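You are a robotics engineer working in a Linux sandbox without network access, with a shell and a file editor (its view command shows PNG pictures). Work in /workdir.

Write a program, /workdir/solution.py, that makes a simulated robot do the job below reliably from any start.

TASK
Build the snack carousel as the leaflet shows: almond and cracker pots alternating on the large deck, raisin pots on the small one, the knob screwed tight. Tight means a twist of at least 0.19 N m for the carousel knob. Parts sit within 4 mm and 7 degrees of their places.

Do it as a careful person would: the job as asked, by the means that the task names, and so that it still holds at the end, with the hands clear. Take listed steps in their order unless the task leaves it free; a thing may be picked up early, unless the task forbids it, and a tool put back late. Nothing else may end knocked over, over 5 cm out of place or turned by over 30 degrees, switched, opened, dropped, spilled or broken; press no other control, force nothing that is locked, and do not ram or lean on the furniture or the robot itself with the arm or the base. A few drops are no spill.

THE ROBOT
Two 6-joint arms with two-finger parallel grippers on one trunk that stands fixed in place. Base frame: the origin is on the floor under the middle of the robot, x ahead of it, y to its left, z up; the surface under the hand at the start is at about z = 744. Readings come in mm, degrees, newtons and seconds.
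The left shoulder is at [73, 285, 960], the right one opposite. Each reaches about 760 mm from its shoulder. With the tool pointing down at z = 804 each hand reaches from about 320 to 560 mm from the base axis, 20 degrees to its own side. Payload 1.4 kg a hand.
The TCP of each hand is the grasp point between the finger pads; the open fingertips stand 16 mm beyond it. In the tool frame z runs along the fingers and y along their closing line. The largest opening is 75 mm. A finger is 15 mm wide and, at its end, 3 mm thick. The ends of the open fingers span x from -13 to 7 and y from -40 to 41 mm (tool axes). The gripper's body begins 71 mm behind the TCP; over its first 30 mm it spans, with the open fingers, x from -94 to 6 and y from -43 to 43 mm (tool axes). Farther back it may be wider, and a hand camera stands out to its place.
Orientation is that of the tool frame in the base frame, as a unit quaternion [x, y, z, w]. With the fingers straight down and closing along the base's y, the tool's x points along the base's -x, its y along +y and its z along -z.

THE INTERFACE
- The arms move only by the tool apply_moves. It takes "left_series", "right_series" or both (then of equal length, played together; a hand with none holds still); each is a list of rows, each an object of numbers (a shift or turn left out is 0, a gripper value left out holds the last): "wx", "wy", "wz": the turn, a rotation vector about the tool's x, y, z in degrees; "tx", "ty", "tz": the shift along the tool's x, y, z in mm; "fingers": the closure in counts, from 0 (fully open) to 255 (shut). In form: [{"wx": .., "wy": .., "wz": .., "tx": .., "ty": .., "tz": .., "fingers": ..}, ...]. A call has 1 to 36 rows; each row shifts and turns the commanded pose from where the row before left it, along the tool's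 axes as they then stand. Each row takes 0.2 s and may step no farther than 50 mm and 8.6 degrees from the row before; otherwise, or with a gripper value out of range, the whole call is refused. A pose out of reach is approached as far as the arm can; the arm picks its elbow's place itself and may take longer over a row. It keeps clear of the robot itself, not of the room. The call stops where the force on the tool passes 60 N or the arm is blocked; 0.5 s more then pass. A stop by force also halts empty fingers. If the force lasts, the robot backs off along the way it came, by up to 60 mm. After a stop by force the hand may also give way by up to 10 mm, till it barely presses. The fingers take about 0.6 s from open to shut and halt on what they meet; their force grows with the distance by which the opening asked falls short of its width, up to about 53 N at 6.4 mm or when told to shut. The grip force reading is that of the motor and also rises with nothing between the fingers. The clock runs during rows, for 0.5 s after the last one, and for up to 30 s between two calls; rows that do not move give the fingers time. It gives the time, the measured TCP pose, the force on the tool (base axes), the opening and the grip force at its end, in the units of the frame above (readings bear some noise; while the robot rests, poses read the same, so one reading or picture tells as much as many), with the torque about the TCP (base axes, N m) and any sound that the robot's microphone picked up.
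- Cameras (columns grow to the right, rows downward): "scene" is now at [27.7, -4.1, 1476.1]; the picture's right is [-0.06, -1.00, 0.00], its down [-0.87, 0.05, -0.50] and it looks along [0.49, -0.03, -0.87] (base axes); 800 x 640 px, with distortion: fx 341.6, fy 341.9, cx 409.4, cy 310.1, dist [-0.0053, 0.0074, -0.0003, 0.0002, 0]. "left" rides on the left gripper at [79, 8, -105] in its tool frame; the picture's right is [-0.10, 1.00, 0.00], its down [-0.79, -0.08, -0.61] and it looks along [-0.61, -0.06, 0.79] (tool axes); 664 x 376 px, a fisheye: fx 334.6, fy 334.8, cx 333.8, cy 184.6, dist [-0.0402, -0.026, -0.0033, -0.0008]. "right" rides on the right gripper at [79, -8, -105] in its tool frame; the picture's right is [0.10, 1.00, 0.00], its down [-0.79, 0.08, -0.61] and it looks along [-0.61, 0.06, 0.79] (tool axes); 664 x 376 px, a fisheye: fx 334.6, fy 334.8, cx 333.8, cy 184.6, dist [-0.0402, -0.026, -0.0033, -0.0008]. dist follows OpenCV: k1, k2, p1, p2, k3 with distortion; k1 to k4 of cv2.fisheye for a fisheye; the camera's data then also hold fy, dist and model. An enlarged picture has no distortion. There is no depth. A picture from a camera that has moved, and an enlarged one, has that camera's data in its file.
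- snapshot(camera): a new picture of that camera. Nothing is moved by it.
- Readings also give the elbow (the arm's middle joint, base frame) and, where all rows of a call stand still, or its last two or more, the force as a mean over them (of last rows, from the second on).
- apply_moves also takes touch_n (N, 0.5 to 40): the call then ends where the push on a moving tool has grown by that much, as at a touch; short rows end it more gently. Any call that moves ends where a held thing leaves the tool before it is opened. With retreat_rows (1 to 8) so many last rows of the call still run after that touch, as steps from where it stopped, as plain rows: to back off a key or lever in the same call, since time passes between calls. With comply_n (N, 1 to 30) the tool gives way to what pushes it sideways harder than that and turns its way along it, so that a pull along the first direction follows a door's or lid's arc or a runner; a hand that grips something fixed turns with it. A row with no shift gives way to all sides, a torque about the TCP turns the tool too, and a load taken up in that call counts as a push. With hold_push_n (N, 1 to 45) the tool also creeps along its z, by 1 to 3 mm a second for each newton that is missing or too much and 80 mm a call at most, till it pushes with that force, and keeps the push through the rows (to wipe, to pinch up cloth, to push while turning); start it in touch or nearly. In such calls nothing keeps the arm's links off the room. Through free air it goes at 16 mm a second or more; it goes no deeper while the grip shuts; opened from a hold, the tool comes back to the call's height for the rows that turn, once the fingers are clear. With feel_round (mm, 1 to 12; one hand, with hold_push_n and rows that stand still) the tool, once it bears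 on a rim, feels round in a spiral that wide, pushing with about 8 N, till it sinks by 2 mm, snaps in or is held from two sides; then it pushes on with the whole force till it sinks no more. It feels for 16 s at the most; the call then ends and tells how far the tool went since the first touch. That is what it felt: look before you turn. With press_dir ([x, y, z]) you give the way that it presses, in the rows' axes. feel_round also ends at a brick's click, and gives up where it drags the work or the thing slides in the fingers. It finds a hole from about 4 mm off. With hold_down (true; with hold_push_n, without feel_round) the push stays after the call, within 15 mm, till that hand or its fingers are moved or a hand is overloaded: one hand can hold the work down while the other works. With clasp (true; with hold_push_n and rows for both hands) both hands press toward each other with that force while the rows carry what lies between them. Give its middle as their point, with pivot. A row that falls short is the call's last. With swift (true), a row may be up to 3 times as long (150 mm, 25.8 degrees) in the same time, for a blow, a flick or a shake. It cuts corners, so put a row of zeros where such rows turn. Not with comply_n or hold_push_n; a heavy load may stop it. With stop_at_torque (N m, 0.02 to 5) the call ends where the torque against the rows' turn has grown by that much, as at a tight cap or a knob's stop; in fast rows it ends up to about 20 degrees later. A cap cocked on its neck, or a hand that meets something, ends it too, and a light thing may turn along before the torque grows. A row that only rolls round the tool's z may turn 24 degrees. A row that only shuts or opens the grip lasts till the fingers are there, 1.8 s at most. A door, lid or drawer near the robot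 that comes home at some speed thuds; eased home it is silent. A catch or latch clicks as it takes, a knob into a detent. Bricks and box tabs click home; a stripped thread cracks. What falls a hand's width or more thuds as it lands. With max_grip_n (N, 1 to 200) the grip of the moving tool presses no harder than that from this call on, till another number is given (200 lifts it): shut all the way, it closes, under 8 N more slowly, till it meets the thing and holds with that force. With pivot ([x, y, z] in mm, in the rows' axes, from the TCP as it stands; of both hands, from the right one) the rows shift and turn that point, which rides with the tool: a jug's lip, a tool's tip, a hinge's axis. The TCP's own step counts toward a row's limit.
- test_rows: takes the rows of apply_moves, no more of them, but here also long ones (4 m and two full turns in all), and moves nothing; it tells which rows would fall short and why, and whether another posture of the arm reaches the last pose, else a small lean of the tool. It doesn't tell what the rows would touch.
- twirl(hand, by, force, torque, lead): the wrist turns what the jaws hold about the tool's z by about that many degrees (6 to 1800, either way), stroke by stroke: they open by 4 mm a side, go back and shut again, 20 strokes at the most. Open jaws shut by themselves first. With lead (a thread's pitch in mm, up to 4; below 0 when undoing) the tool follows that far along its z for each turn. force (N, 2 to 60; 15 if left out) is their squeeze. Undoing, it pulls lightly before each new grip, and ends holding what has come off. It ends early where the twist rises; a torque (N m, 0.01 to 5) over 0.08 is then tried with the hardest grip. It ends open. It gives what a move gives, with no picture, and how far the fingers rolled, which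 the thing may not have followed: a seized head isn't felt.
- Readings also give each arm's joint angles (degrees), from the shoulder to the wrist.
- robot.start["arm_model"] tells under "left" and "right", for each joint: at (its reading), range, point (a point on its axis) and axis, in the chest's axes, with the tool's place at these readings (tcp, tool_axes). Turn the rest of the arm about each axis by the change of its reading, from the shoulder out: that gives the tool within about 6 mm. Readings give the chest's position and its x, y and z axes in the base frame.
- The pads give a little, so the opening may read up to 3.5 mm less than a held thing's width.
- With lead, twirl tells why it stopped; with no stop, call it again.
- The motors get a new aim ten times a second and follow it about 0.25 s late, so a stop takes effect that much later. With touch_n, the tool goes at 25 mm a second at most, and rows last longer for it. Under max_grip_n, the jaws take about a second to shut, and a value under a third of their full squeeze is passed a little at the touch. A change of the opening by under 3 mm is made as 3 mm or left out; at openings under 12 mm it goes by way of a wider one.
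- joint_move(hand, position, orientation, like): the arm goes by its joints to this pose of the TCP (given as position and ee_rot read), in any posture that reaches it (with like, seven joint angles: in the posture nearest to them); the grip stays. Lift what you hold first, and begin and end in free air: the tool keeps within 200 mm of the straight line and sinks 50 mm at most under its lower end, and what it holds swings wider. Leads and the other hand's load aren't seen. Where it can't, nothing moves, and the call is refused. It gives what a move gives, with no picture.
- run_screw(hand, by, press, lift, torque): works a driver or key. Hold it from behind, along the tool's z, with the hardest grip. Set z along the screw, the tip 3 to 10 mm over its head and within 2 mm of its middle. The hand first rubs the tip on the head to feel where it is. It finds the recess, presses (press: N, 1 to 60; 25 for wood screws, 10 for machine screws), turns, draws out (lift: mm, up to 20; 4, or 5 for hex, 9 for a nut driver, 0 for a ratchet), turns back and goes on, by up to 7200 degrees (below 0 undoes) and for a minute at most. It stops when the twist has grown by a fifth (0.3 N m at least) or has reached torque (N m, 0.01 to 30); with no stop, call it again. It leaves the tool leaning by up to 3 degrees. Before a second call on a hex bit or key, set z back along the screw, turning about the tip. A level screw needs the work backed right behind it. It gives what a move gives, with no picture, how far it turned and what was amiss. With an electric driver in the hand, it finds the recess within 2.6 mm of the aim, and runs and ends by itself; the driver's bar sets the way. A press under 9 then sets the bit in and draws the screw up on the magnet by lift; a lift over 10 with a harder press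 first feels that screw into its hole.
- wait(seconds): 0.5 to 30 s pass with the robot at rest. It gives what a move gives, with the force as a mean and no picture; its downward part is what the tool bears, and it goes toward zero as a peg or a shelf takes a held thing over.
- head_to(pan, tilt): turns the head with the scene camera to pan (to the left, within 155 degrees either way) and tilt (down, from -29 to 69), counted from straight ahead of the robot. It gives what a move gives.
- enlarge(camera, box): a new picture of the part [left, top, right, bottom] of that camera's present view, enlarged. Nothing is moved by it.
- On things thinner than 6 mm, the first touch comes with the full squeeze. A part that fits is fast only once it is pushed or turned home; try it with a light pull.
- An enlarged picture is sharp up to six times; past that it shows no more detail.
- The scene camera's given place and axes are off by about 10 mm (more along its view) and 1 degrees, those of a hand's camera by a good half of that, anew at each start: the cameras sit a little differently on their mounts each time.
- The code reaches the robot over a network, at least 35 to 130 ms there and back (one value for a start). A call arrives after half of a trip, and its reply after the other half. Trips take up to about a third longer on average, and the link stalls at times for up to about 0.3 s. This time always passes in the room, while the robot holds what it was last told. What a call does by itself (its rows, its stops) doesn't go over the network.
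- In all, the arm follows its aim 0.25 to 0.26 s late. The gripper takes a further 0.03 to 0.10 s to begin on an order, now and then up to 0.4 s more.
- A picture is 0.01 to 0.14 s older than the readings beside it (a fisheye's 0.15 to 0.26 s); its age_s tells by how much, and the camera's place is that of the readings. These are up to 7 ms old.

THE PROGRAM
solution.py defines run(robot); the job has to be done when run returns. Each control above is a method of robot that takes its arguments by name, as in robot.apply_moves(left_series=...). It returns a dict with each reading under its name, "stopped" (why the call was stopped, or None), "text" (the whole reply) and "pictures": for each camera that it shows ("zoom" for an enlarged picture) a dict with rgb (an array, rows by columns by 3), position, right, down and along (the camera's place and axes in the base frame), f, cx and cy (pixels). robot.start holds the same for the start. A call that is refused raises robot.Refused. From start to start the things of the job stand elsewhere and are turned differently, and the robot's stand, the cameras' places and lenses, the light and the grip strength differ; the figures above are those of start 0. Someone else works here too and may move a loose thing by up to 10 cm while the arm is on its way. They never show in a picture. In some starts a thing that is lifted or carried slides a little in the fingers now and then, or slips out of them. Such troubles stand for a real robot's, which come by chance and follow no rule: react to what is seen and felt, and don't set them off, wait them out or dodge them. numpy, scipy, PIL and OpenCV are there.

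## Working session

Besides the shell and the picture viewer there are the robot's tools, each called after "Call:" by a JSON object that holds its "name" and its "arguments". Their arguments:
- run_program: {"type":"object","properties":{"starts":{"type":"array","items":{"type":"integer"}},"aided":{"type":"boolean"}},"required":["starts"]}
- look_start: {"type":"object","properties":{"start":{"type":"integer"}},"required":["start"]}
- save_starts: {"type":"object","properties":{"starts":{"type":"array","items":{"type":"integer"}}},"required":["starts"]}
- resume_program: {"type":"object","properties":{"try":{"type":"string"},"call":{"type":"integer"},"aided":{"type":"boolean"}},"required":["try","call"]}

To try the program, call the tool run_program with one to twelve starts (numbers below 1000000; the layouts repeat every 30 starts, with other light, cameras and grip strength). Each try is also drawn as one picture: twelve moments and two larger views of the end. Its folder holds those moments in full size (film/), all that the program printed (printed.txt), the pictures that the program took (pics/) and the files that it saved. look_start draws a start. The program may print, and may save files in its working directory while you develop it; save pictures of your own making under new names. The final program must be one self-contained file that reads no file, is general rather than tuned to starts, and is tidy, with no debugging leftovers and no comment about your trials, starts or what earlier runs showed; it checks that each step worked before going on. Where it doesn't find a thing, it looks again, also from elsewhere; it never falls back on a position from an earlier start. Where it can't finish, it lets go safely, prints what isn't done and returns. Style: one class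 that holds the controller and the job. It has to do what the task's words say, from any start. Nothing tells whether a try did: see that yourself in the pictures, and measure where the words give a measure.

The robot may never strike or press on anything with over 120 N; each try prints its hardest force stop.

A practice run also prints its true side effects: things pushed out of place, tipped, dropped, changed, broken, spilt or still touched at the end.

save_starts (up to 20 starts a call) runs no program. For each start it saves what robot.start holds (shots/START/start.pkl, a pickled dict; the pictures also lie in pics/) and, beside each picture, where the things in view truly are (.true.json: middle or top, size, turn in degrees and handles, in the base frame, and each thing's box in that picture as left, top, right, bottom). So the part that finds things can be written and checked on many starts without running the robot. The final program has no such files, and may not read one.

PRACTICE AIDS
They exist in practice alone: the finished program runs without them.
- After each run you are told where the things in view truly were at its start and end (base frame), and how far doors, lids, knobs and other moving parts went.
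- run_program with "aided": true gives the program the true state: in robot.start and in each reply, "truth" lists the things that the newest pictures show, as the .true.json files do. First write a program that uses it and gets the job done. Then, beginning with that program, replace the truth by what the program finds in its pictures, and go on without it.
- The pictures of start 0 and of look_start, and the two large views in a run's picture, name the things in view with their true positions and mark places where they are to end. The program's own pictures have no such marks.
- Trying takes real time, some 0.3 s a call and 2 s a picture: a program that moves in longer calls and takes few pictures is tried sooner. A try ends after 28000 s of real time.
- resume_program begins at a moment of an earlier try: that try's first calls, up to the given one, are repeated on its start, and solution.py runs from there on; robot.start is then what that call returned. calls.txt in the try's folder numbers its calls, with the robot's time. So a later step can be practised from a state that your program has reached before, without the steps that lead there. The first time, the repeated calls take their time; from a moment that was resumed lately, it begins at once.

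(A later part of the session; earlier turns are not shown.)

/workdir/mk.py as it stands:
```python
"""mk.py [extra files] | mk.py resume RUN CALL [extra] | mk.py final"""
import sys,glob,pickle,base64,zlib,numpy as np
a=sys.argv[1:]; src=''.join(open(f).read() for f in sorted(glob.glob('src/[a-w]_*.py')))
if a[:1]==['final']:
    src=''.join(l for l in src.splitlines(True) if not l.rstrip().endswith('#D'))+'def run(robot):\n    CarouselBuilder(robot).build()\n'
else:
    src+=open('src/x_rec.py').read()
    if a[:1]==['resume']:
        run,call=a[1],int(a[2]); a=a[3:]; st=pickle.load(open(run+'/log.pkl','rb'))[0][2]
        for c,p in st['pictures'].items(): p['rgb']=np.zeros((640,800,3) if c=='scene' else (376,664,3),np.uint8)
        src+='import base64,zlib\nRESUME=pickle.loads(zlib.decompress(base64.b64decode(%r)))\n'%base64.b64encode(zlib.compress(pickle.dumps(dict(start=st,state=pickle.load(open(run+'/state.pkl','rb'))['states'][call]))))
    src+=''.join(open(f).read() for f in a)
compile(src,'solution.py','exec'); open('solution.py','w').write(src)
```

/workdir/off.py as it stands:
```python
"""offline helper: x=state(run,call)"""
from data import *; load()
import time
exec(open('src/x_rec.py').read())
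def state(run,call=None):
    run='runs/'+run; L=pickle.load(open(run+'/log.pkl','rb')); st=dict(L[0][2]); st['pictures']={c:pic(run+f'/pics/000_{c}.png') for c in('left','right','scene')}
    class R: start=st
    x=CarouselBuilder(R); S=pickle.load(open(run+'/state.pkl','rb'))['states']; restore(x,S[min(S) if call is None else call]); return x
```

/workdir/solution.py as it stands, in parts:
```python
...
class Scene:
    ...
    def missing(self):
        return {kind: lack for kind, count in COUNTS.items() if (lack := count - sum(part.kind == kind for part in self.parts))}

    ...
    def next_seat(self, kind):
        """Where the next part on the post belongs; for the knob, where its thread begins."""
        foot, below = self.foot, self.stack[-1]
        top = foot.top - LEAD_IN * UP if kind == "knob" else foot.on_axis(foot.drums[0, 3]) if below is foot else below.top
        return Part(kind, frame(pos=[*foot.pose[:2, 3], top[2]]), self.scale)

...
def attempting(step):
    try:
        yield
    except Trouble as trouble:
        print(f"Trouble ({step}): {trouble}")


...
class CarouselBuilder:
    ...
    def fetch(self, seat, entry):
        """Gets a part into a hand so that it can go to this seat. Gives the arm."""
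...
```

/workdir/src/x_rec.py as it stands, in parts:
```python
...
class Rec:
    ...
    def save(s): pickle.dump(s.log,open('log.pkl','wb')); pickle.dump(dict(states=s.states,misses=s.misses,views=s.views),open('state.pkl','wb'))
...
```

```bash
cd /workdir && export OMP_NUM_THREADS=1 OPENBLAS_NUM_THREADS=1; timeout 560 python3 findtest.py '040_start2*' '033_start70' '033_start142' '024_start110' '038_start239' '029_start144' 2>&1 | grep "runs/\|Error\|Traceback"
```

```text
runs/040_start227 97s scale 1.0561 (1.0559) med 0.9  missing {}
runs/040_start250 32s scale 0.9523 (0.9609) med 0.6 almond pot[-0.  5. -1.]/14(18) missing {}
runs/033_start70 29s scale 0.9558 (0.9609) med 0.5 raisin pot[ 3. -1. -0.]/89(90) missing {}
runs/033_start142 34s scale 1.0613 (1.0642) med 0.6 cracker pot[-0.  5.  0.]/0(0) almond pot[ 7. -3. -4.]/16(0) almond pot[ 4. -1.  0.]/93(90) short spacer[ -8. -17.   1.]/0(0) missing {}
runs/024_start110 118s scale 1.0782 (1.0838) med 0.7 cracker pot[-12.  -9.   1.]/92(90) short spacer[ 3. -3. -1.]/91(90) missing {}
runs/038_start239 25s scale 1.0282 (1.0251) med 1.1 small deck[ 1.  3. -0.]/0(0) cracker pot[ 4. 24. -6.]/0(18) missing {}
runs/029_start144 29s scale 0.9731 (0.9749) med 0.7 almond pot[ 5.  6. -2.]/11(15) almond pot[-1. -6.  0.]/90(90) missing {}
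```

```bash
cd /workdir && export OMP_NUM_THREADS=1 OPENBLAS_NUM_THREADS=1 && cat > t250b.py <<'EOF'
from off import *
x=state('040_start250'); S=x.scene
with attempting('t'): x.fetch(S.next_seat('collar'),160)
print(S.missing(),S.last_seen)
EOF
python3 t250b.py && python3 mk.py final && cp solution.py final_41.py && rm -rf src_bak41 && cp -r src src_bak41 && grep -n "print(\|open(\|pickle\|#D" solution.py; python3 -m pyflakes solution.py 2>&1 | head
```

```text
Trouble (t): no grip on the collar suits its seat; it is to be measured anew
{'collar': 1} {'collar': array([ 488.8, -509.4,  745. ])}
1827:        print(f"Trouble ({step}): {trouble}")
2553:        print("Not done: " + ", ".join(undone) if undone else f"The carousel is built; its knob has held {self.knob_twist:.2f} N m.")
python3.13: No module named pyflakes
```

Call:
{"name": "run_program", "arguments": {"starts": [257,280,231,232,233,235]}}

```text
start 257: the program ran to its end; ended at 1686 s after 857 calls; force stops 0; side effects: none; picture: runs/041_start257/film.png
truly, at the start (base frame, mm): thrust bearing middle [351.0, -158.0, 763.0], turned -88.0 degrees; large deck middle [350.0, 243.0, 775.0], turned 93.0 degrees; almond pot middle [534.0, -93.0, 788.0], turned 58.0 degrees; cracker pot middle [533.0, -185.0, 788.0], turned 6.0 degrees; almond pot middle [531.0, -376.0, 788.0], turned 121.0 degrees; cracker pot middle [537.0, -287.0, 788.0], turned 141.0 degrees; almond pot middle [452.0, -212.0, 788.0], turned -119.0 degrees; cracker pot middle [433.0, -126.0, 788.0], turned 167.0 degrees; long spacer middle [363.0, -197.0, 778.0], turned -102.0 degrees; small deck middle [457.0, 488.0, 773.0], turned 9.0 degrees; raisin pot middle [559.0, -491.0, 781.0], turned -101.0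 degrees; raisin pot middle [453.0, -295.0, 781.0], turned -79.0 degrees; raisin pot middle [293.0, -340.0, 768.0], turned 86.0 degrees; short spacer middle [357.0, -102.0, 766.0], turned 55.0 degrees; brass collar middle [374.0, -403.0, 761.0], turned 66.0 degrees; carousel knob middle [441.0, -465.0, 778.0], turned -56.0 degrees
truly, at the end (base frame, mm): large deck middle [465.0, 30.0, 803.0], turned -13.0 degrees; cracker pot middle [520.0, -19.0, 823.0], turned -60.0 degrees; almond pot middle [451.0, -41.0, 823.0], turned 2.0 degrees; cracker pot middle [395.0, 8.0, 823.0], turned -23.0 degrees; almond pot middle [412.0, 80.0, 823.0], turned 127.0 degrees; cracker pot middle [483.0, 101.0, 823.0], turned -166.0 degrees; small deck middle [465.0, 30.0, 883.0], turned -69.0 degrees; raisin pot middle [506.0, -1.0, 898.0], turned -23.0 degrees; raisin pot middle [417.0, 12.0, 898.0], turned 15.0 degrees; raisin pot middle [475.0, 82.0, 898.0], turned -153.0 degrees; short spacer middle [465.0, 31.0, 911.0], turned 76.0 degrees; brass collar middle [465.0, 30.0, 925.0], turned 179.0 degrees; carousel knob middle [465.0, 31.0, 953.0], turned -136.0 degrees
Trouble (the knob's first turn): stopped in row 5 (right hand): the held thing left the tool; the commanded pose is now the measured one
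The carousel is built; its knob has held 0.26 N m.

start 280: the program ran to its end; ended at 1567 s after 877 calls; force stops 0; side effects: none; picture: runs/041_start280/film.png
truly, at the start (base frame, mm): thrust bearing middle [507.0, -177.0, 750.0], turned -40.0 degrees; large deck middle [559.0, 173.0, 762.0], turned 176.0 degrees; almond pot middle [666.0, -142.0, 769.0], turned -48.0 degrees; cracker pot middle [564.0, -395.0, 773.0], turned 36.0 degrees; almond pot middle [657.0, -419.0, 773.0], turned 120.0 degrees; cracker pot middle [657.0, -344.0, 773.0], turned 80.0 degrees; almond pot middle [482.0, -99.0, 764.0], turned -12.0 degrees; cracker pot middle [587.0, -194.0, 773.0], turned -160.0 degrees; long spacer middle [500.0, -384.0, 763.0], turned 156.0 degrees; small deck middle [600.0, 453.0, 761.0], turned -154.0 degrees; raisin pot middle [698.0, -555.0, 757.0], turned -50.0 degrees; raisin pot middle [574.0, -296.0, 766.0], turned 156.0 degrees; raisin pot middle [440.0, -457.0, 754.0], turned -90.0 degrees; short spacer middle [520.0, -318.0, 753.0], turned -65.0 degrees; brass collar middle [484.0, -511.0, 747.0], turned 170.0 degrees; carousel knob middle [547.0, -497.0, 763.0], turned 68.0 degrees
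truly, at the end (base frame, mm): large deck middle [594.0, -10.0, 786.0], turned -144.0 degrees; almond pot middle [621.0, 50.0, 804.0], turned -151.0 degrees; almond pot middle [528.0, -18.0, 804.0], turned 134.0 degrees; cracker pot middle [555.0, 45.0, 804.0], turned 70.0 degrees; almond pot middle [633.0, -65.0, 804.0], turned 112.0 degrees; cracker pot middle [566.0, -70.0, 804.0], turned -75.0 degrees; small deck middle [593.0, -10.0, 859.0], turned -28.0 degrees; raisin pot middle [568.0, 29.0, 873.0], turned -112.0 degrees; raisin pot middle [640.0, -8.0, 873.0], turned -107.0 degrees; raisin pot middle [572.0, -51.0, 873.0], turned -21.0 degrees; short spacer middle [594.0, -10.0, 884.0], turned -52.0 degrees; brass collar middle [593.0, -10.0, 897.0], turned 148.0 degrees; carousel knob middle [593.0, -10.0, 923.0], turned -123.0 degrees
Trouble (collar): something is not where it was
The carousel is built; its knob has held 0.25 N m.

start 231: the program ran to its end; ended at 1694 s after 805 calls; force stops 0; side effects: none; picture: runs/041_start231/film.png
truly, at the start (base frame, mm): thrust bearing middle [346.0, -172.0, 762.0], turned -108.0 degrees; large deck middle [438.0, 205.0, 775.0], turned -20.0 degrees; almond pot middle [546.0, -205.0, 782.0], turned 180.0 degrees; cracker pot middle [513.0, -136.0, 777.0], turned -87.0 degrees; almond pot middle [283.0, -290.0, 777.0], turned -110.0 degrees; cracker pot middle [543.0, -334.0, 780.0], turned 116.0 degrees; almond pot middle [454.0, -297.0, 785.0], turned -158.0 degrees; cracker pot middle [421.0, -183.0, 785.0], turned 167.0 degrees; long spacer middle [539.0, -257.0, 767.0], turned -122.0 degrees; small deck middle [525.0, 452.0, 773.0], turned -86.0 degrees; raisin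 pot middle [441.0, -519.0, 779.0], turned -36.0 degrees; raisin pot middle [401.0, -394.0, 779.0], turned -17.0 degrees; raisin pot middle [369.0, -509.0, 779.0], turned -28.0 degrees; short spacer middle [391.0, -324.0, 765.0], turned 179.0 degrees; brass collar middle [324.0, -441.0, 761.0], turned 84.0 degrees; carousel knob middle [487.0, -432.0, 776.0], turned 174.0 degrees
truly, at the end (base frame, mm): large deck middle [462.0, -26.0, 799.0], turned -80.0 degrees; almond pot middle [506.0, -79.0, 817.0], turned -84.0 degrees; cracker pot middle [419.0, 26.0, 817.0], turned 16.0 degrees; almond pot middle [485.0, 37.0, 817.0], turned -174.0 degrees; cracker pot middle [438.0, -90.0, 817.0], turned -158.0 degrees; almond pot middle [395.0, -38.0, 817.0], turned 170.0 degrees; small deck middle [462.0, -26.0, 873.0], turned -14.0 degrees; raisin pot middle [427.0, 8.0, 886.0], turned 112.0 degrees; raisin pot middle [508.0, -12.0, 886.0], turned -1.0 degrees; raisin pot middle [452.0, -73.0, 886.0], turned 91.0 degrees; short spacer middle [462.0, -26.0, 898.0], turned -87.0 degrees; brass collar middle [462.0, -26.0, 911.0], turned 6.0 degrees; carousel knob middle [462.0, -25.0, 937.0], turned -71.0 degrees
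Trouble (pot): something is not where it was
Trouble (pot): stopped in row 13 (right hand): the held thing left the tool; the commanded pose is now the measured one
The carousel is built; its knob has held 0.30 N m.

start 232: the program ran to its end; ended at 1929 s after 973 calls; force stops 0; side effects: none; picture: runs/041_start232/film.png
truly, at the start (base frame, mm): thrust bearing middle [409.0, -112.0, 753.0], turned -91.0 degrees; large deck middle [479.0, 276.0, 767.0], turned 167.0 degrees; almond pot middle [581.0, -101.0, 778.0], turned 51.0 degrees; cracker pot middle [485.0, -53.0, 775.0], turned -88.0 degrees; almond pot middle [654.0, -442.0, 762.0], turned -91.0 degrees; cracker pot middle [564.0, -275.0, 778.0], turned 81.0 degrees; almond pot middle [598.0, -211.0, 778.0], turned 7.0 degrees; cracker pot middle [485.0, -123.0, 778.0], turned -156.0 degrees; long spacer middle [600.0, -42.0, 758.0], turned 14.0 degrees; small deck middle [416.0, 523.0, 765.0], turned 128.0 degrees; raisin pot middle [523.0, -420.0, 771.0], turned 1.0 degrees; raisin pot middle [459.0, -252.0, 771.0], turned -13.0 degrees; raisin pot middle [480.0, -482.0, 771.0], turned -101.0 degrees; short spacer middle [409.0, -12.0, 746.0], turned 121.0 degrees; brass collar middle [454.0, -393.0, 752.0], turned 26.0 degrees; carousel knob middle [392.0, -397.0, 768.0], turned 0.0 degrees
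truly, at the end (base frame, mm): large deck middle [501.0, 48.0, 793.0], turned -50.0 degrees; almond pot middle [514.0, -24.0, 814.0], turned 142.0 degrees; cracker pot middle [444.0, 1.0, 814.0], turned 154.0 degrees; almond pot middle [430.0, 74.0, 814.0], turned 0.0 degrees; cracker pot middle [487.0, 122.0, 814.0], turned -68.0 degrees; small deck middle [502.0, 47.0, 874.0], turned 63.0 degrees; raisin pot middle [549.0, 24.0, 889.0], turned 144.0 degrees; raisin pot middle [498.0, 99.0, 889.0], turned -49.0 degrees; raisin pot middle [458.0, 17.0, 889.0], turned -59.0 degrees; short spacer middle [502.0, 47.0, 902.0], turned -22.0 degrees; brass collar middle [502.0, 48.0, 917.0], turned 92.0 degrees; carousel knob middle [502.0, 48.0, 945.0], turned -140.0 degrees
Trouble (pot): something is not where it was
Trouble (pot): the fingers missed the almond pot
Trouble (pot): stopped in row 6 (right hand): the held thing left the tool; the commanded pose is now the measured one
The carousel is built; its knob has held 0.59 N m.

start 233: the program ran to its end; ended at 1706 s after 854 calls; force stops 0; side effects: none; picture: runs/041_start233/film.png
truly, at the start (base frame, mm): thrust bearing middle [363.0, 19.0, 744.0], turned -86.0 degrees; large deck middle [447.0, 297.0, 766.0], turned -67.0 degrees; almond pot middle [546.0, -97.0, 776.0], turned 3.0 degrees; cracker pot middle [604.0, -246.0, 772.0], turned 76.0 degrees; almond pot middle [557.0, -328.0, 776.0], turned 123.0 degrees; cracker pot middle [323.0, -218.0, 761.0], turned 96.0 degrees; almond pot middle [479.0, -178.0, 776.0], turned -117.0 degrees; cracker pot middle [475.0, -101.0, 776.0], turned -157.0 degrees; long spacer middle [523.0, -44.0, 757.0], turned -167.0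 degrees; small deck middle [430.0, 539.0, 764.0], turned 62.0 degrees; raisin pot middle [417.0, -385.0, 769.0], turned -98.0 degrees; raisin pot middle [467.0, -41.0, 760.0], turned -180.0 degrees; raisin pot middle [470.0, -317.0, 769.0], turned -151.0 degrees; short spacer middle [370.0, -55.0, 746.0], turned 175.0 degrees; brass collar middle [442.0, -441.0, 751.0], turned 127.0 degrees; carousel knob middle [525.0, -499.0, 757.0], turned 101.0 degrees
truly, at the end (base frame, mm): large deck middle [480.0, 79.0, 790.0], turned -112.0 degrees; almond pot middle [471.0, 146.0, 809.0], turned -142.0 degrees; cracker pot middle [533.0, 121.0, 809.0], turned -102.0 degrees; almond pot middle [545.0, 54.0, 809.0], turned 99.0 degrees; cracker pot middle [491.0, 11.0, 809.0], turned 10.0 degrees; almond pot middle [426.0, 37.0, 809.0], turned 6.0 degrees; cracker pot middle [417.0, 105.0, 809.0], turned -43.0 degrees; small deck middle [480.0, 79.0, 865.0], turned 151.0 degrees; raisin pot middle [430.0, 79.0, 879.0], turned 61.0 degrees; raisin pot middle [503.0, 122.0, 879.0], turned -46.0 degrees; raisin pot middle [505.0, 38.0, 879.0], turned 148.0 degrees; short spacer middle [480.0, 78.0, 891.0], turned -114.0 degrees; brass collar middle [480.0, 79.0, 904.0], turned -94.0 degrees; carousel knob middle [480.0, 78.0, 930.0], turned -63.0 degrees
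The carousel is built; its knob has held 0.32 N m.

start 235: the program ran to its end; ended at 1577 s after 813 calls; force stops 0; side effects: none; picture: runs/041_start235/film.png
truly, at the start (base frame, mm): thrust bearing middle [440.0, -150.0, 753.0], turned 92.0 degrees; large deck middle [474.0, 273.0, 766.0], turned 33.0 degrees; almond pot middle [664.0, -57.0, 762.0], turned 2.0 degrees; cracker pot middle [599.0, -216.0, 776.0], turned 35.0 degrees; almond pot middle [587.0, -396.0, 776.0], turned 146.0 degrees; cracker pot middle [472.0, -71.0, 768.0], turned -176.0 degrees; almond pot middle [530.0, -211.0, 776.0], turned -125.0 degrees; cracker pot middle [639.0, -294.0, 773.0], turned 163.0 degrees; long spacer middle [396.0, -229.0, 750.0], turned -95.0 degrees; small deck middle [485.0, 495.0, 764.0], turned 83.0 degrees; raisin pot middle [511.0, -353.0, 770.0], turned 20.0 degrees; raisin pot middle [524.0, -285.0, 770.0], turned -85.0 degrees; raisin pot middle [367.0, -429.0, 758.0], turned -90.0 degrees; short spacer middle [563.0, -78.0, 748.0], turned 109.0 degrees; brass collar middle [604.0, -497.0, 744.0], turned 69.0 degrees; carousel knob middle [465.0, -451.0, 767.0], turned 52.0 degrees
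truly, at the end (base frame, mm): large deck middle [573.0, 41.0, 790.0], turned -103.0 degrees; almond pot middle [528.0, -8.0, 808.0], turned -138.0 degrees; cracker pot middle [508.0, 56.0, 808.0], turned 120.0 degrees; almond pot middle [553.0, 103.0, 808.0], turned -17.0 degrees; cracker pot middle [593.0, -22.0, 808.0], turned -140.0 degrees; small deck middle [572.0, 40.0, 863.0], turned 134.0 degrees; raisin pot middle [607.0, 74.0, 876.0], turned 175.0 degrees; raisin pot middle [584.0, -6.0, 876.0], turned 66.0 degrees; raisin pot middle [525.0, 52.0, 876.0], turned 110.0 degrees; short spacer middle [572.0, 40.0, 888.0], turned -145.0 degrees; brass collar middle [572.0, 40.0, 901.0], turned 175.0 degrees; carousel knob middle [573.0, 40.0, 926.0], turned 95.0 degrees
The carousel is built; its knob has held 0.34 N m.
```

```bash
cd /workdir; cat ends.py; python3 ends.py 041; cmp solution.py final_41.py
```

```text
"""ends.py RUN: the last overhead zoom of each try, cropped to the carousel -> m.png"""
import sys,glob,os,numpy as np
from PIL import Image,ImageDraw
ims=[]
for r in sorted(glob.glob('runs/%s_*'%sys.argv[1])):
    fs=sorted(glob.glob(r+'/pics/*_zoom.png'),key=lambda f:int(os.path.basename(f).split('_')[0]))
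    im=Image.open(fs[-2]).convert('RGB'); a=np.array(im).astype(int); m=(a[...,2]-a[...,1]>22); m[:im.height//4]=0
    y,x=np.median(np.argwhere(m),0) if m.any() else (im.height/2,im.width/2); h=im.width*.2
    im=im.crop((x-h,y-h*.85,x+h,y+h*1.15)).resize((320,320),Image.LANCZOS); ImageDraw.Draw(im).text((3,3),r[5:],fill=(255,0,255)); ims.append(im)
W=Image.new('RGB',(1280,320*((len(ims)+3)//4)))
for i,im in enumerate(ims): W.paste(im,(i%4*320,i//4*320))
W.save('m.png')
```

View /workdir/m.png

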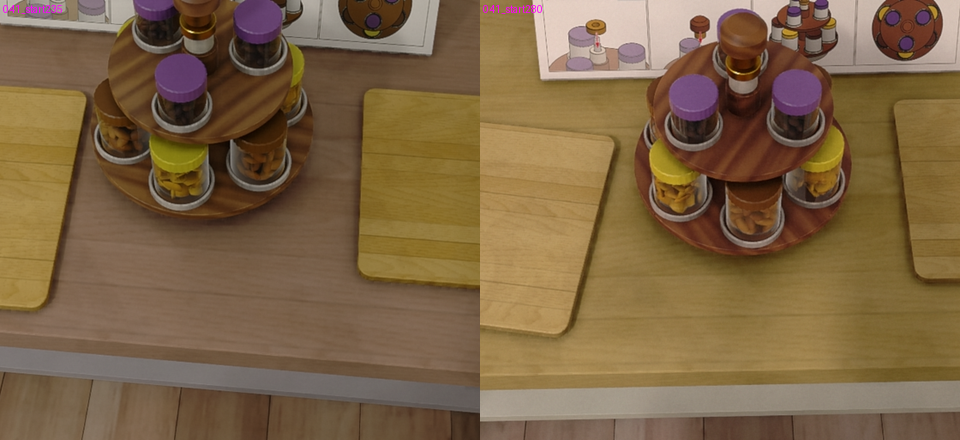

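```bash
cd /workdir && cmp solution.py final_41.py && cat > ends2.py <<'EOF'
"""ends2.py RUNDIRS...: the whole last middle zoom of each try -> m.png"""
import sys,glob,os
from PIL import Image,ImageDraw
ims=[]
for r in [r for a in sys.argv[1:] for r in sorted(glob.glob('runs/'+a))]:
    fs=sorted(glob.glob(r+'/pics/*_zoom.png'),key=lambda f:int(os.path.basename(f).split('_')[0]))
    im=Image.open(fs[-2]).convert('RGB'); w,h=im.size
    im=im.crop((.15*w,0,.85*w,.8*h)).resize((480,440),Image.LANCZOS); ImageDraw.Draw(im).text((3,3),r[5:],fill=(255,0,255)); ims.append(im)
W=Image.new('RGB',(480*min(3,len(ims)),440*((len(ims)+2)//3)))
for i,im in enumerate(ims): W.paste(im,(i%3*480,i//3*440))
W.save('m.png')
EOF
python3 ends2.py 041_start235 041_start280
```

```text
(no output)
```

View /workdir/m.png

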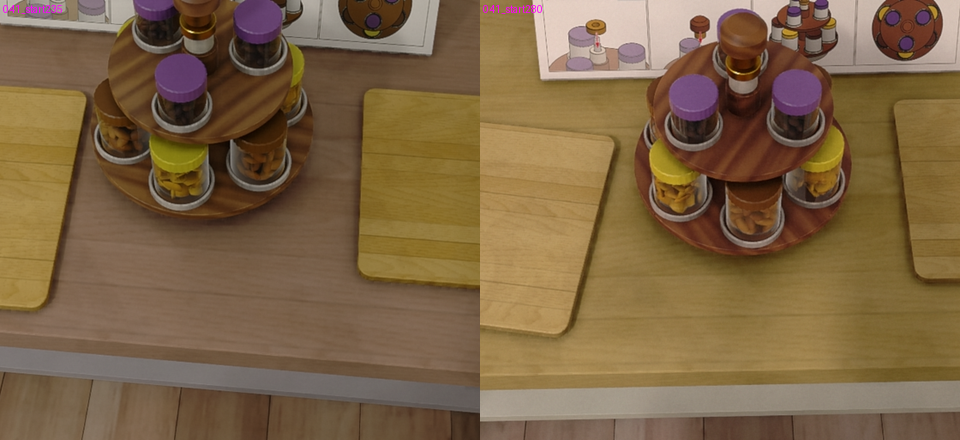

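```bash
cd /workdir && cmp solution.py final_41.py && ls runs | tail -3
```

```text
041_start235
041_start257
041_start280
```

Call:
{"name": "run_program", "arguments": {"starts": [236,237,238,264,269,242]}}

```text
start 236: the program ran to its end; ended at 1659 s after 848 calls; force stops 0; side effects: none; picture: runs/042_start236/film.png
truly, at the start (base frame, mm): thrust bearing middle [401.0, -93.0, 748.0], turned -167.0 degrees; large deck middle [463.0, 182.0, 770.0], turned 108.0 degrees; almond pot middle [596.0, -172.0, 781.0], turned -51.0 degrees; cracker pot middle [599.0, -270.0, 781.0], turned 45.0 degrees; almond pot middle [411.0, -399.0, 777.0], turned 16.0 degrees; cracker pot middle [607.0, -350.0, 781.0], turned 85.0 degrees; almond pot middle [526.0, -277.0, 781.0], turned -115.0 degrees; cracker pot middle [519.0, -198.0, 781.0], turned -155.0 degrees; long spacer middle [586.0, -408.0, 771.0], turned 111.0 degrees; small deck middle [405.0, 416.0, 768.0], turned 111.0 degrees; raisin pot middle [554.0, -605.0, 762.0], turned 9.0 degrees; raisin pot middle [437.0, -237.0, 774.0], turned -77.0 degrees; raisin pot middle [612.0, -499.0, 774.0], turned -16.0 degrees; short spacer middle [524.0, -140.0, 751.0], turned -92.0 degrees; brass collar middle [499.0, -423.0, 756.0], turned -161.0 degrees; carousel knob middle [505.0, -488.0, 771.0], turned 152.0 degrees
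truly, at the end (base frame, mm): large deck middle [515.0, -23.0, 796.0], turned 10.0 degrees; almond pot middle [528.0, -93.0, 815.0], turned 16.0 degrees; cracker pot middle [461.0, -70.0, 815.0], turned 153.0 degrees; almond pot middle [449.0, 1.0, 815.0], turned -34.0 degrees; cracker pot middle [503.0, 46.0, 815.0], turned 75.0 degrees; small deck middle [516.0, -23.0, 873.0], turned -54.0 degrees; raisin pot middle [475.0, -53.0, 888.0], turned 43.0 degrees; raisin pot middle [511.0, 27.0, 888.0], turned 84.0 degrees; raisin pot middle [562.0, -44.0, 888.0], turned 110.0 degrees; short spacer middle [516.0, -23.0, 900.0], turned -103.0 degrees; brass collar middle [516.0, -23.0, 914.0], turned -100.0 degrees; carousel knob middle [515.0, -23.0, 941.0], turned 127.0 degrees
The carousel is built; its knob has held 0.31 N m.

start 237: the program ran to its end; ended at 1557 s after 803 calls; force stops 0; side effects: none; picture: runs/042_start237/film.png
truly, at the start (base frame, mm): thrust bearing middle [426.0, -208.0, 745.0], turned -53.0 degrees; large deck middle [474.0, 115.0, 761.0], turned -168.0 degrees; almond pot middle [616.0, -223.0, 768.0], turned -45.0 degrees; cracker pot middle [628.0, -381.0, 767.0], turned 20.0 degrees; almond pot middle [595.0, -624.0, 767.0], turned 1.0 degrees; cracker pot middle [511.0, -424.0, 771.0], turned -166.0 degrees; almond pot middle [505.0, -339.0, 771.0], turned -122.0 degrees; cracker pot middle [530.0, -263.0, 771.0], turned 35.0 degrees; long spacer middle [470.0, -278.0, 762.0], turned 154.0 degrees; small deck middle [479.0, 397.0, 759.0], turned 149.0 degrees; raisin pot middle [402.0, -638.0, 753.0], turned 174.0 degrees; raisin pot middle [407.0, -345.0, 765.0], turned 151.0 degrees; raisin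 pot middle [352.0, -518.0, 753.0], turned -93.0 degrees; short spacer middle [569.0, -455.0, 751.0], turned 179.0 degrees; brass collar middle [618.0, -555.0, 739.0], turned -79.0 degrees; carousel knob middle [480.0, -595.0, 762.0], turned 28.0 degrees
truly, at the end (base frame, mm): large deck middle [526.0, -93.0, 785.0], turned -176.0 degrees; almond pot middle [466.0, -63.0, 803.0], turned -59.0 degrees; cracker pot middle [471.0, -129.0, 803.0], turned 93.0 degrees; almond pot middle [530.0, -159.0, 803.0], turned 148.0 degrees; cracker pot middle [521.0, -27.0, 803.0], turned -45.0 degrees; small deck middle [526.0, -92.0, 857.0], turned -56.0 degrees; raisin pot middle [568.0, -112.0, 871.0], turned 82.0 degrees; raisin pot middle [522.0, -46.0, 871.0], turned 103.0 degrees; raisin pot middle [486.0, -118.0, 871.0], turned -152.0 degrees; short spacer middle [525.0, -93.0, 882.0], turned -101.0 degrees; brass collar middle [526.0, -92.0, 895.0], turned -22.0 degrees; carousel knob middle [526.0, -93.0, 921.0], turned -135.0 degrees
The carousel is built; its knob has held 0.39 N m.

start 238: the program ran to its end; ended at 1570 s after 809 calls; force stops 0; side effects: none; picture: runs/042_start238/film.png
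truly, at the start (base frame, mm): thrust bearing middle [369.0, -187.0, 757.0], turned -82.0 degrees; large deck middle [387.0, 244.0, 770.0], turned 6.0 degrees; almond pot middle [543.0, -78.0, 777.0], turned 45.0 degrees; cracker pot middle [620.0, -201.0, 766.0], turned 87.0 degrees; almond pot middle [479.0, -450.0, 781.0], turned -173.0 degrees; cracker pot middle [600.0, -268.0, 776.0], turned -28.0 degrees; almond pot middle [468.0, -174.0, 781.0], turned 86.0 degrees; cracker pot middle [425.0, -81.0, 772.0], turned -175.0 degrees; long spacer middle [377.0, -237.0, 771.0], turned -13.0 degrees; small deck middle [419.0, 471.0, 768.0], turned -101.0 degrees; raisin pot middle [674.0, -414.0, 765.0], turned -69.0 degrees; raisin pot middle [479.0, -293.0, 774.0], turned -75.0 degrees; raisin pot middle [395.0, -442.0, 774.0], turned 136.0 degrees; short spacer middle [408.0, -299.0, 760.0], turned -85.0 degrees; brass collar middle [385.0, -377.0, 756.0], turned -3.0 degrees; carousel knob middle [547.0, -439.0, 771.0], turned -2.0 degrees
truly, at the end (base frame, mm): large deck middle [473.0, 36.0, 794.0], turned 120.0 degrees; almond pot middle [533.0, 69.0, 813.0], turned 51.0 degrees; cracker pot middle [413.0, 3.0, 813.0], turned -150.0 degrees; almond pot middle [472.0, -33.0, 813.0], turned -65.0 degrees; cracker pot middle [475.0, 104.0, 813.0], turned -94.0 degrees; almond pot middle [414.0, 72.0, 813.0], turned -125.0 degrees; cracker pot middle [531.0, 1.0, 813.0], turned 8.0 degrees; small deck middle [473.0, 35.0, 869.0], turned 52.0 degrees; raisin pot middle [428.0, 16.0, 883.0], turned -35.0 degrees; raisin pot middle [480.0, 82.0, 883.0], turned 91.0 degrees; raisin pot middle [512.0, 4.0, 883.0], turned -77.0 degrees; short spacer middle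 [473.0, 35.0, 895.0], turned 30.0 degrees; brass collar middle [474.0, 35.0, 908.0], turned 91.0 degrees; carousel knob middle [473.0, 35.0, 934.0], turned 89.0 degrees
Trouble (collar): stopped in row 7 (right hand): the held thing left the tool; the commanded pose is now the measured one
The carousel is built; its knob has held 0.40 N m.

start 264: the program ran to its end; ended at 1768 s after 905 calls; force stops 0; side effects: none; picture: runs/042_start264/film.png
truly, at the start (base frame, mm): thrust bearing middle [454.0, -227.0, 764.0], turned -84.0 degrees; large deck middle [458.0, 192.0, 777.0], turned 147.0 degrees; almond pot middle [631.0, -160.0, 783.0], turned -61.0 degrees; cracker pot middle [606.0, -247.0, 787.0], turned -106.0 degrees; almond pot middle [616.0, -440.0, 787.0], turned 126.0 degrees; cracker pot middle [608.0, -364.0, 787.0], turned 86.0 degrees; almond pot middle [524.0, -138.0, 772.0], turned -177.0 degrees; cracker pot middle [424.0, -83.0, 779.0], turned -114.0 degrees; long spacer middle [433.0, -143.0, 769.0], turned 7.0 degrees; small deck middle [440.0, 452.0, 775.0], turned -111.0 degrees; raisin pot middle [625.0, -531.0, 781.0], turned -54.0 degrees; raisin pot middle [539.0, -371.0, 781.0], turned -74.0 degrees; raisin pot middle [501.0, -442.0, 781.0], turned 50.0 degrees; short spacer middle [501.0, -305.0, 767.0], turned -53.0 degrees; brass collar middle [444.0, -515.0, 760.0], turned -127.0 degrees; carousel knob middle [428.0, -291.0, 778.0], turned -9.0 degrees
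truly, at the end (base frame, mm): large deck middle [526.0, -21.0, 801.0], turned -140.0 degrees; almond pot middle [569.0, -73.0, 820.0], turned 94.0 degrees; cracker pot middle [482.0, 31.0, 820.0], turned -119.0 degrees; almond pot middle [549.0, 43.0, 820.0], turned 52.0 degrees; cracker pot middle [502.0, -86.0, 820.0], turned 145.0 degrees; almond pot middle [459.0, -32.0, 820.0], turned 145.0 degrees; small deck middle [526.0, -21.0, 875.0], turned -146.0 degrees; raisin pot middle [497.0, 19.0, 889.0], turned 82.0 degrees; raisin pot middle [505.0, -64.0, 889.0], turned 62.0 degrees; raisin pot middle [574.0, -16.0, 889.0], turned 164.0 degrees; short spacer middle [527.0, -22.0, 901.0], turned -2.0 degrees; brass collar middle [527.0, -21.0, 914.0], turned -82.0 degrees; carousel knob middle [526.0, -22.0, 940.0], turned -93.0 degrees
Trouble (pot): something is not where it was
The carousel is built; its knob has held 0.32 N m.

start 269: the program ran to its end; ended at 1497 s after 742 calls; force stops 0; side effects: none; picture: runs/042_start269/film.png
truly, at the start (base frame, mm): thrust bearing middle [459.0, -243.0, 759.0], turned 170.0 degrees; large deck middle [489.0, 106.0, 773.0], turned 82.0 degrees; almond pot middle [308.0, -419.0, 784.0], turned 11.0 degrees; cracker pot middle [537.0, -217.0, 780.0], turned -91.0 degrees; almond pot middle [479.0, -513.0, 784.0], turned 114.0 degrees; cracker pot middle [349.0, -269.0, 784.0], turned -71.0 degrees; almond pot middle [504.0, -367.0, 784.0], turned -29.0 degrees; cracker pot middle [514.0, -303.0, 784.0], turned 176.0 degrees; long spacer middle [349.0, -162.0, 765.0], turned 179.0 degrees; small deck middle [550.0, 344.0, 771.0], turned 58.0 degrees; raisin pot middle [491.0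, -607.0, 777.0], turned 45.0 degrees; raisin pot middle [402.0, -362.0, 777.0], turned -104.0 degrees; raisin pot middle [356.0, -506.0, 777.0], turned -87.0 degrees; short spacer middle [375.0, -208.0, 758.0], turned 10.0 degrees; brass collar middle [347.0, -566.0, 758.0], turned -77.0 degrees; carousel knob middle [416.0, -595.0, 774.0], turned -33.0 degrees
truly, at the end (base frame, mm): large deck middle [466.0, -109.0, 799.0], turned 17.0 degrees; cracker pot middle [488.0, -178.0, 818.0], turned -2.0 degrees; almond pot middle [417.0, -162.0, 818.0], turned 169.0 degrees; cracker pot middle [396.0, -94.0, 818.0], turned -156.0 degrees; almond pot middle [445.0, -41.0, 818.0], turned -116.0 degrees; cracker pot middle [515.0, -58.0, 818.0], turned 9.0 degrees; small deck middle [466.0, -109.0, 877.0], turned 142.0 degrees; raisin pot middle [415.0, -100.0, 891.0], turned 90.0 degrees; raisin pot middle [497.0, -69.0, 891.0], turned 1.0 degrees; raisin pot middle [485.0, -155.0, 891.0], turned 147.0 degrees; short spacer middle [466.0, -109.0, 903.0], turned -30.0 degrees; brass collar middle [466.0, -109.0, 917.0], turned -161.0 degrees; carousel knob middle [465.0, -109.0, 945.0], turned 99.0 degrees
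Trouble (pot): stopped in row 4 (right hand): the held thing left the tool; the commanded pose is now the measured one
The carousel is built; its knob has held 0.30 N m.

start 242: the program ran to its end; ended at 1553 s after 792 calls; force stops 0; side effects: none; picture: runs/042_start242/film.png
truly, at the start (base frame, mm): thrust bearing middle [474.0, -216.0, 745.0], turned 105.0 degrees; large deck middle [464.0, 218.0, 757.0], turned 23.0 degrees; almond pot middle [625.0, -257.0, 764.0], turned 75.0 degrees; cracker pot middle [571.0, -366.0, 768.0], turned 86.0 degrees; almond pot middle [619.0, -445.0, 764.0], turned -13.0 degrees; cracker pot middle [399.0, -115.0, 759.0], turned -83.0 degrees; almond pot middle [504.0, -288.0, 768.0], turned -120.0 degrees; cracker pot middle [572.0, -160.0, 764.0], turned 26.0 degrees; long spacer middle [434.0, -287.0, 758.0], turned -90.0 degrees; small deck middle [462.0, 452.0, 755.0], turned 113.0 degrees; raisin pot middle [437.0, -537.0, 761.0], turned 135.0 degrees; raisin pot middle [482.0, -371.0, 761.0], turned -145.0 degrees; raisin pot middle [453.0, -461.0, 761.0], turned 24.0 degrees; short spacer middle [503.0, -144.0, 739.0], turned -176.0 degrees; brass collar middle [613.0, -501.0, 739.0], turned 20.0 degrees; carousel knob middle [513.0, -533.0, 758.0], turned 0.0 degrees
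truly, at the end (base frame, mm): large deck middle [504.0, -26.0, 781.0], turned -36.0 degrees; cracker pot middle [544.0, 29.0, 799.0], turned 148.0 degrees; almond pot middle [465.0, -79.0, 799.0], turned 58.0 degrees; cracker pot middle [437.0, -18.0, 799.0], turned 171.0 degrees; almond pot middle [478.0, 36.0, 799.0], turned -20.0 degrees; cracker pot middle [533.0, -87.0, 799.0], turned -51.0 degrees; small deck middle [503.0, -25.0, 854.0], turned -89.0 degrees; raisin pot middle [527.0, -66.0, 868.0], turned 31.0 degrees; raisin pot middle [526.0, 16.0, 868.0], turned -175.0 degrees; raisin pot middle [455.0, -26.0, 868.0], turned 62.0 degrees; short spacer middle [503.0, -25.0, 879.0], turned 158.0 degrees; brass collar middle [504.0, -26.0, 893.0], turned 101.0 degrees; carousel knob middle [504.0, -26.0, 918.0], turned -54.0 degrees
Trouble (small deck): something is not where it was
The carousel is built; its knob has held 0.34 N m.
```

```bash
cd /workdir; python3 ends2.py '042_start*'; cmp solution.py final_41.py && cmp solution.py runs/042_start242/solution.py && echo same; sed -n 1,30p solution.py; grep -n -i "start [0-9]\|trial\|debug\|todo\|truth\|earlier run\|pickle\|open(" solution.py
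```

```text
same
import contextlib
import copy
import itertools
from functools import cached_property, lru_cache

import cv2
import numpy as np
from scipy import ndimage, optimize
from scipy.spatial.distance import cdist
from scipy.spatial.transform import Rotation

UP = np.array([0.0, 0.0, 1.0])
TABLE = 740.0  # The world frame is laid so that the table top has this height; arms and cameras are fitted to it.


class Trouble(Exception):
    """A step did not work."""


# ---------------------------------------------------------------- geometry


def unit(v):
    v = np.asarray(v, float)
    return v / np.maximum(np.linalg.norm(v, axis=-1, keepdims=True), 1e-12)


def norm(v):
    return np.linalg.norm(v, axis=-1)
```

View /workdir/m.png

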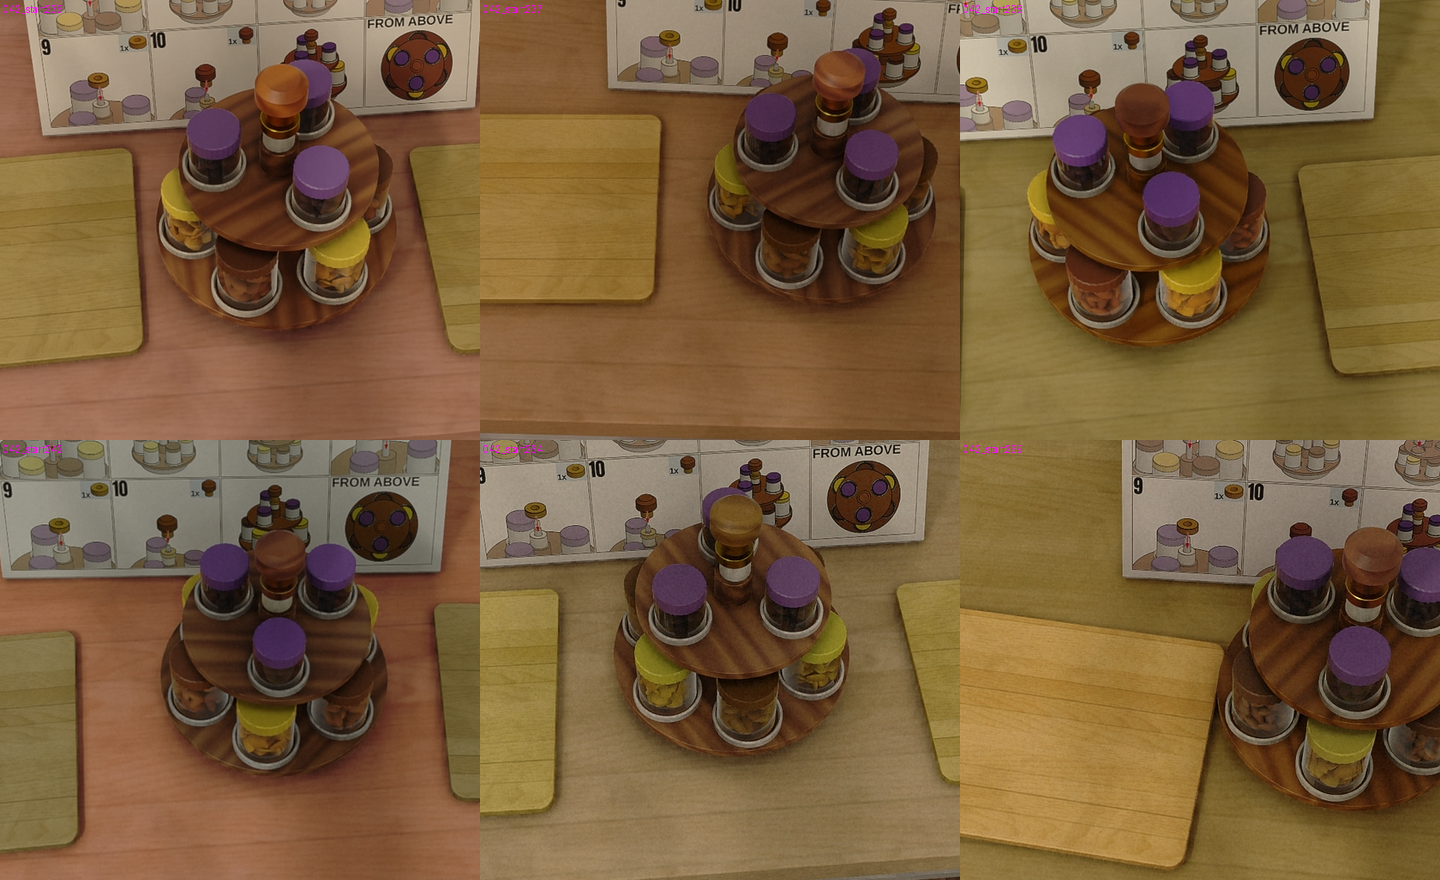

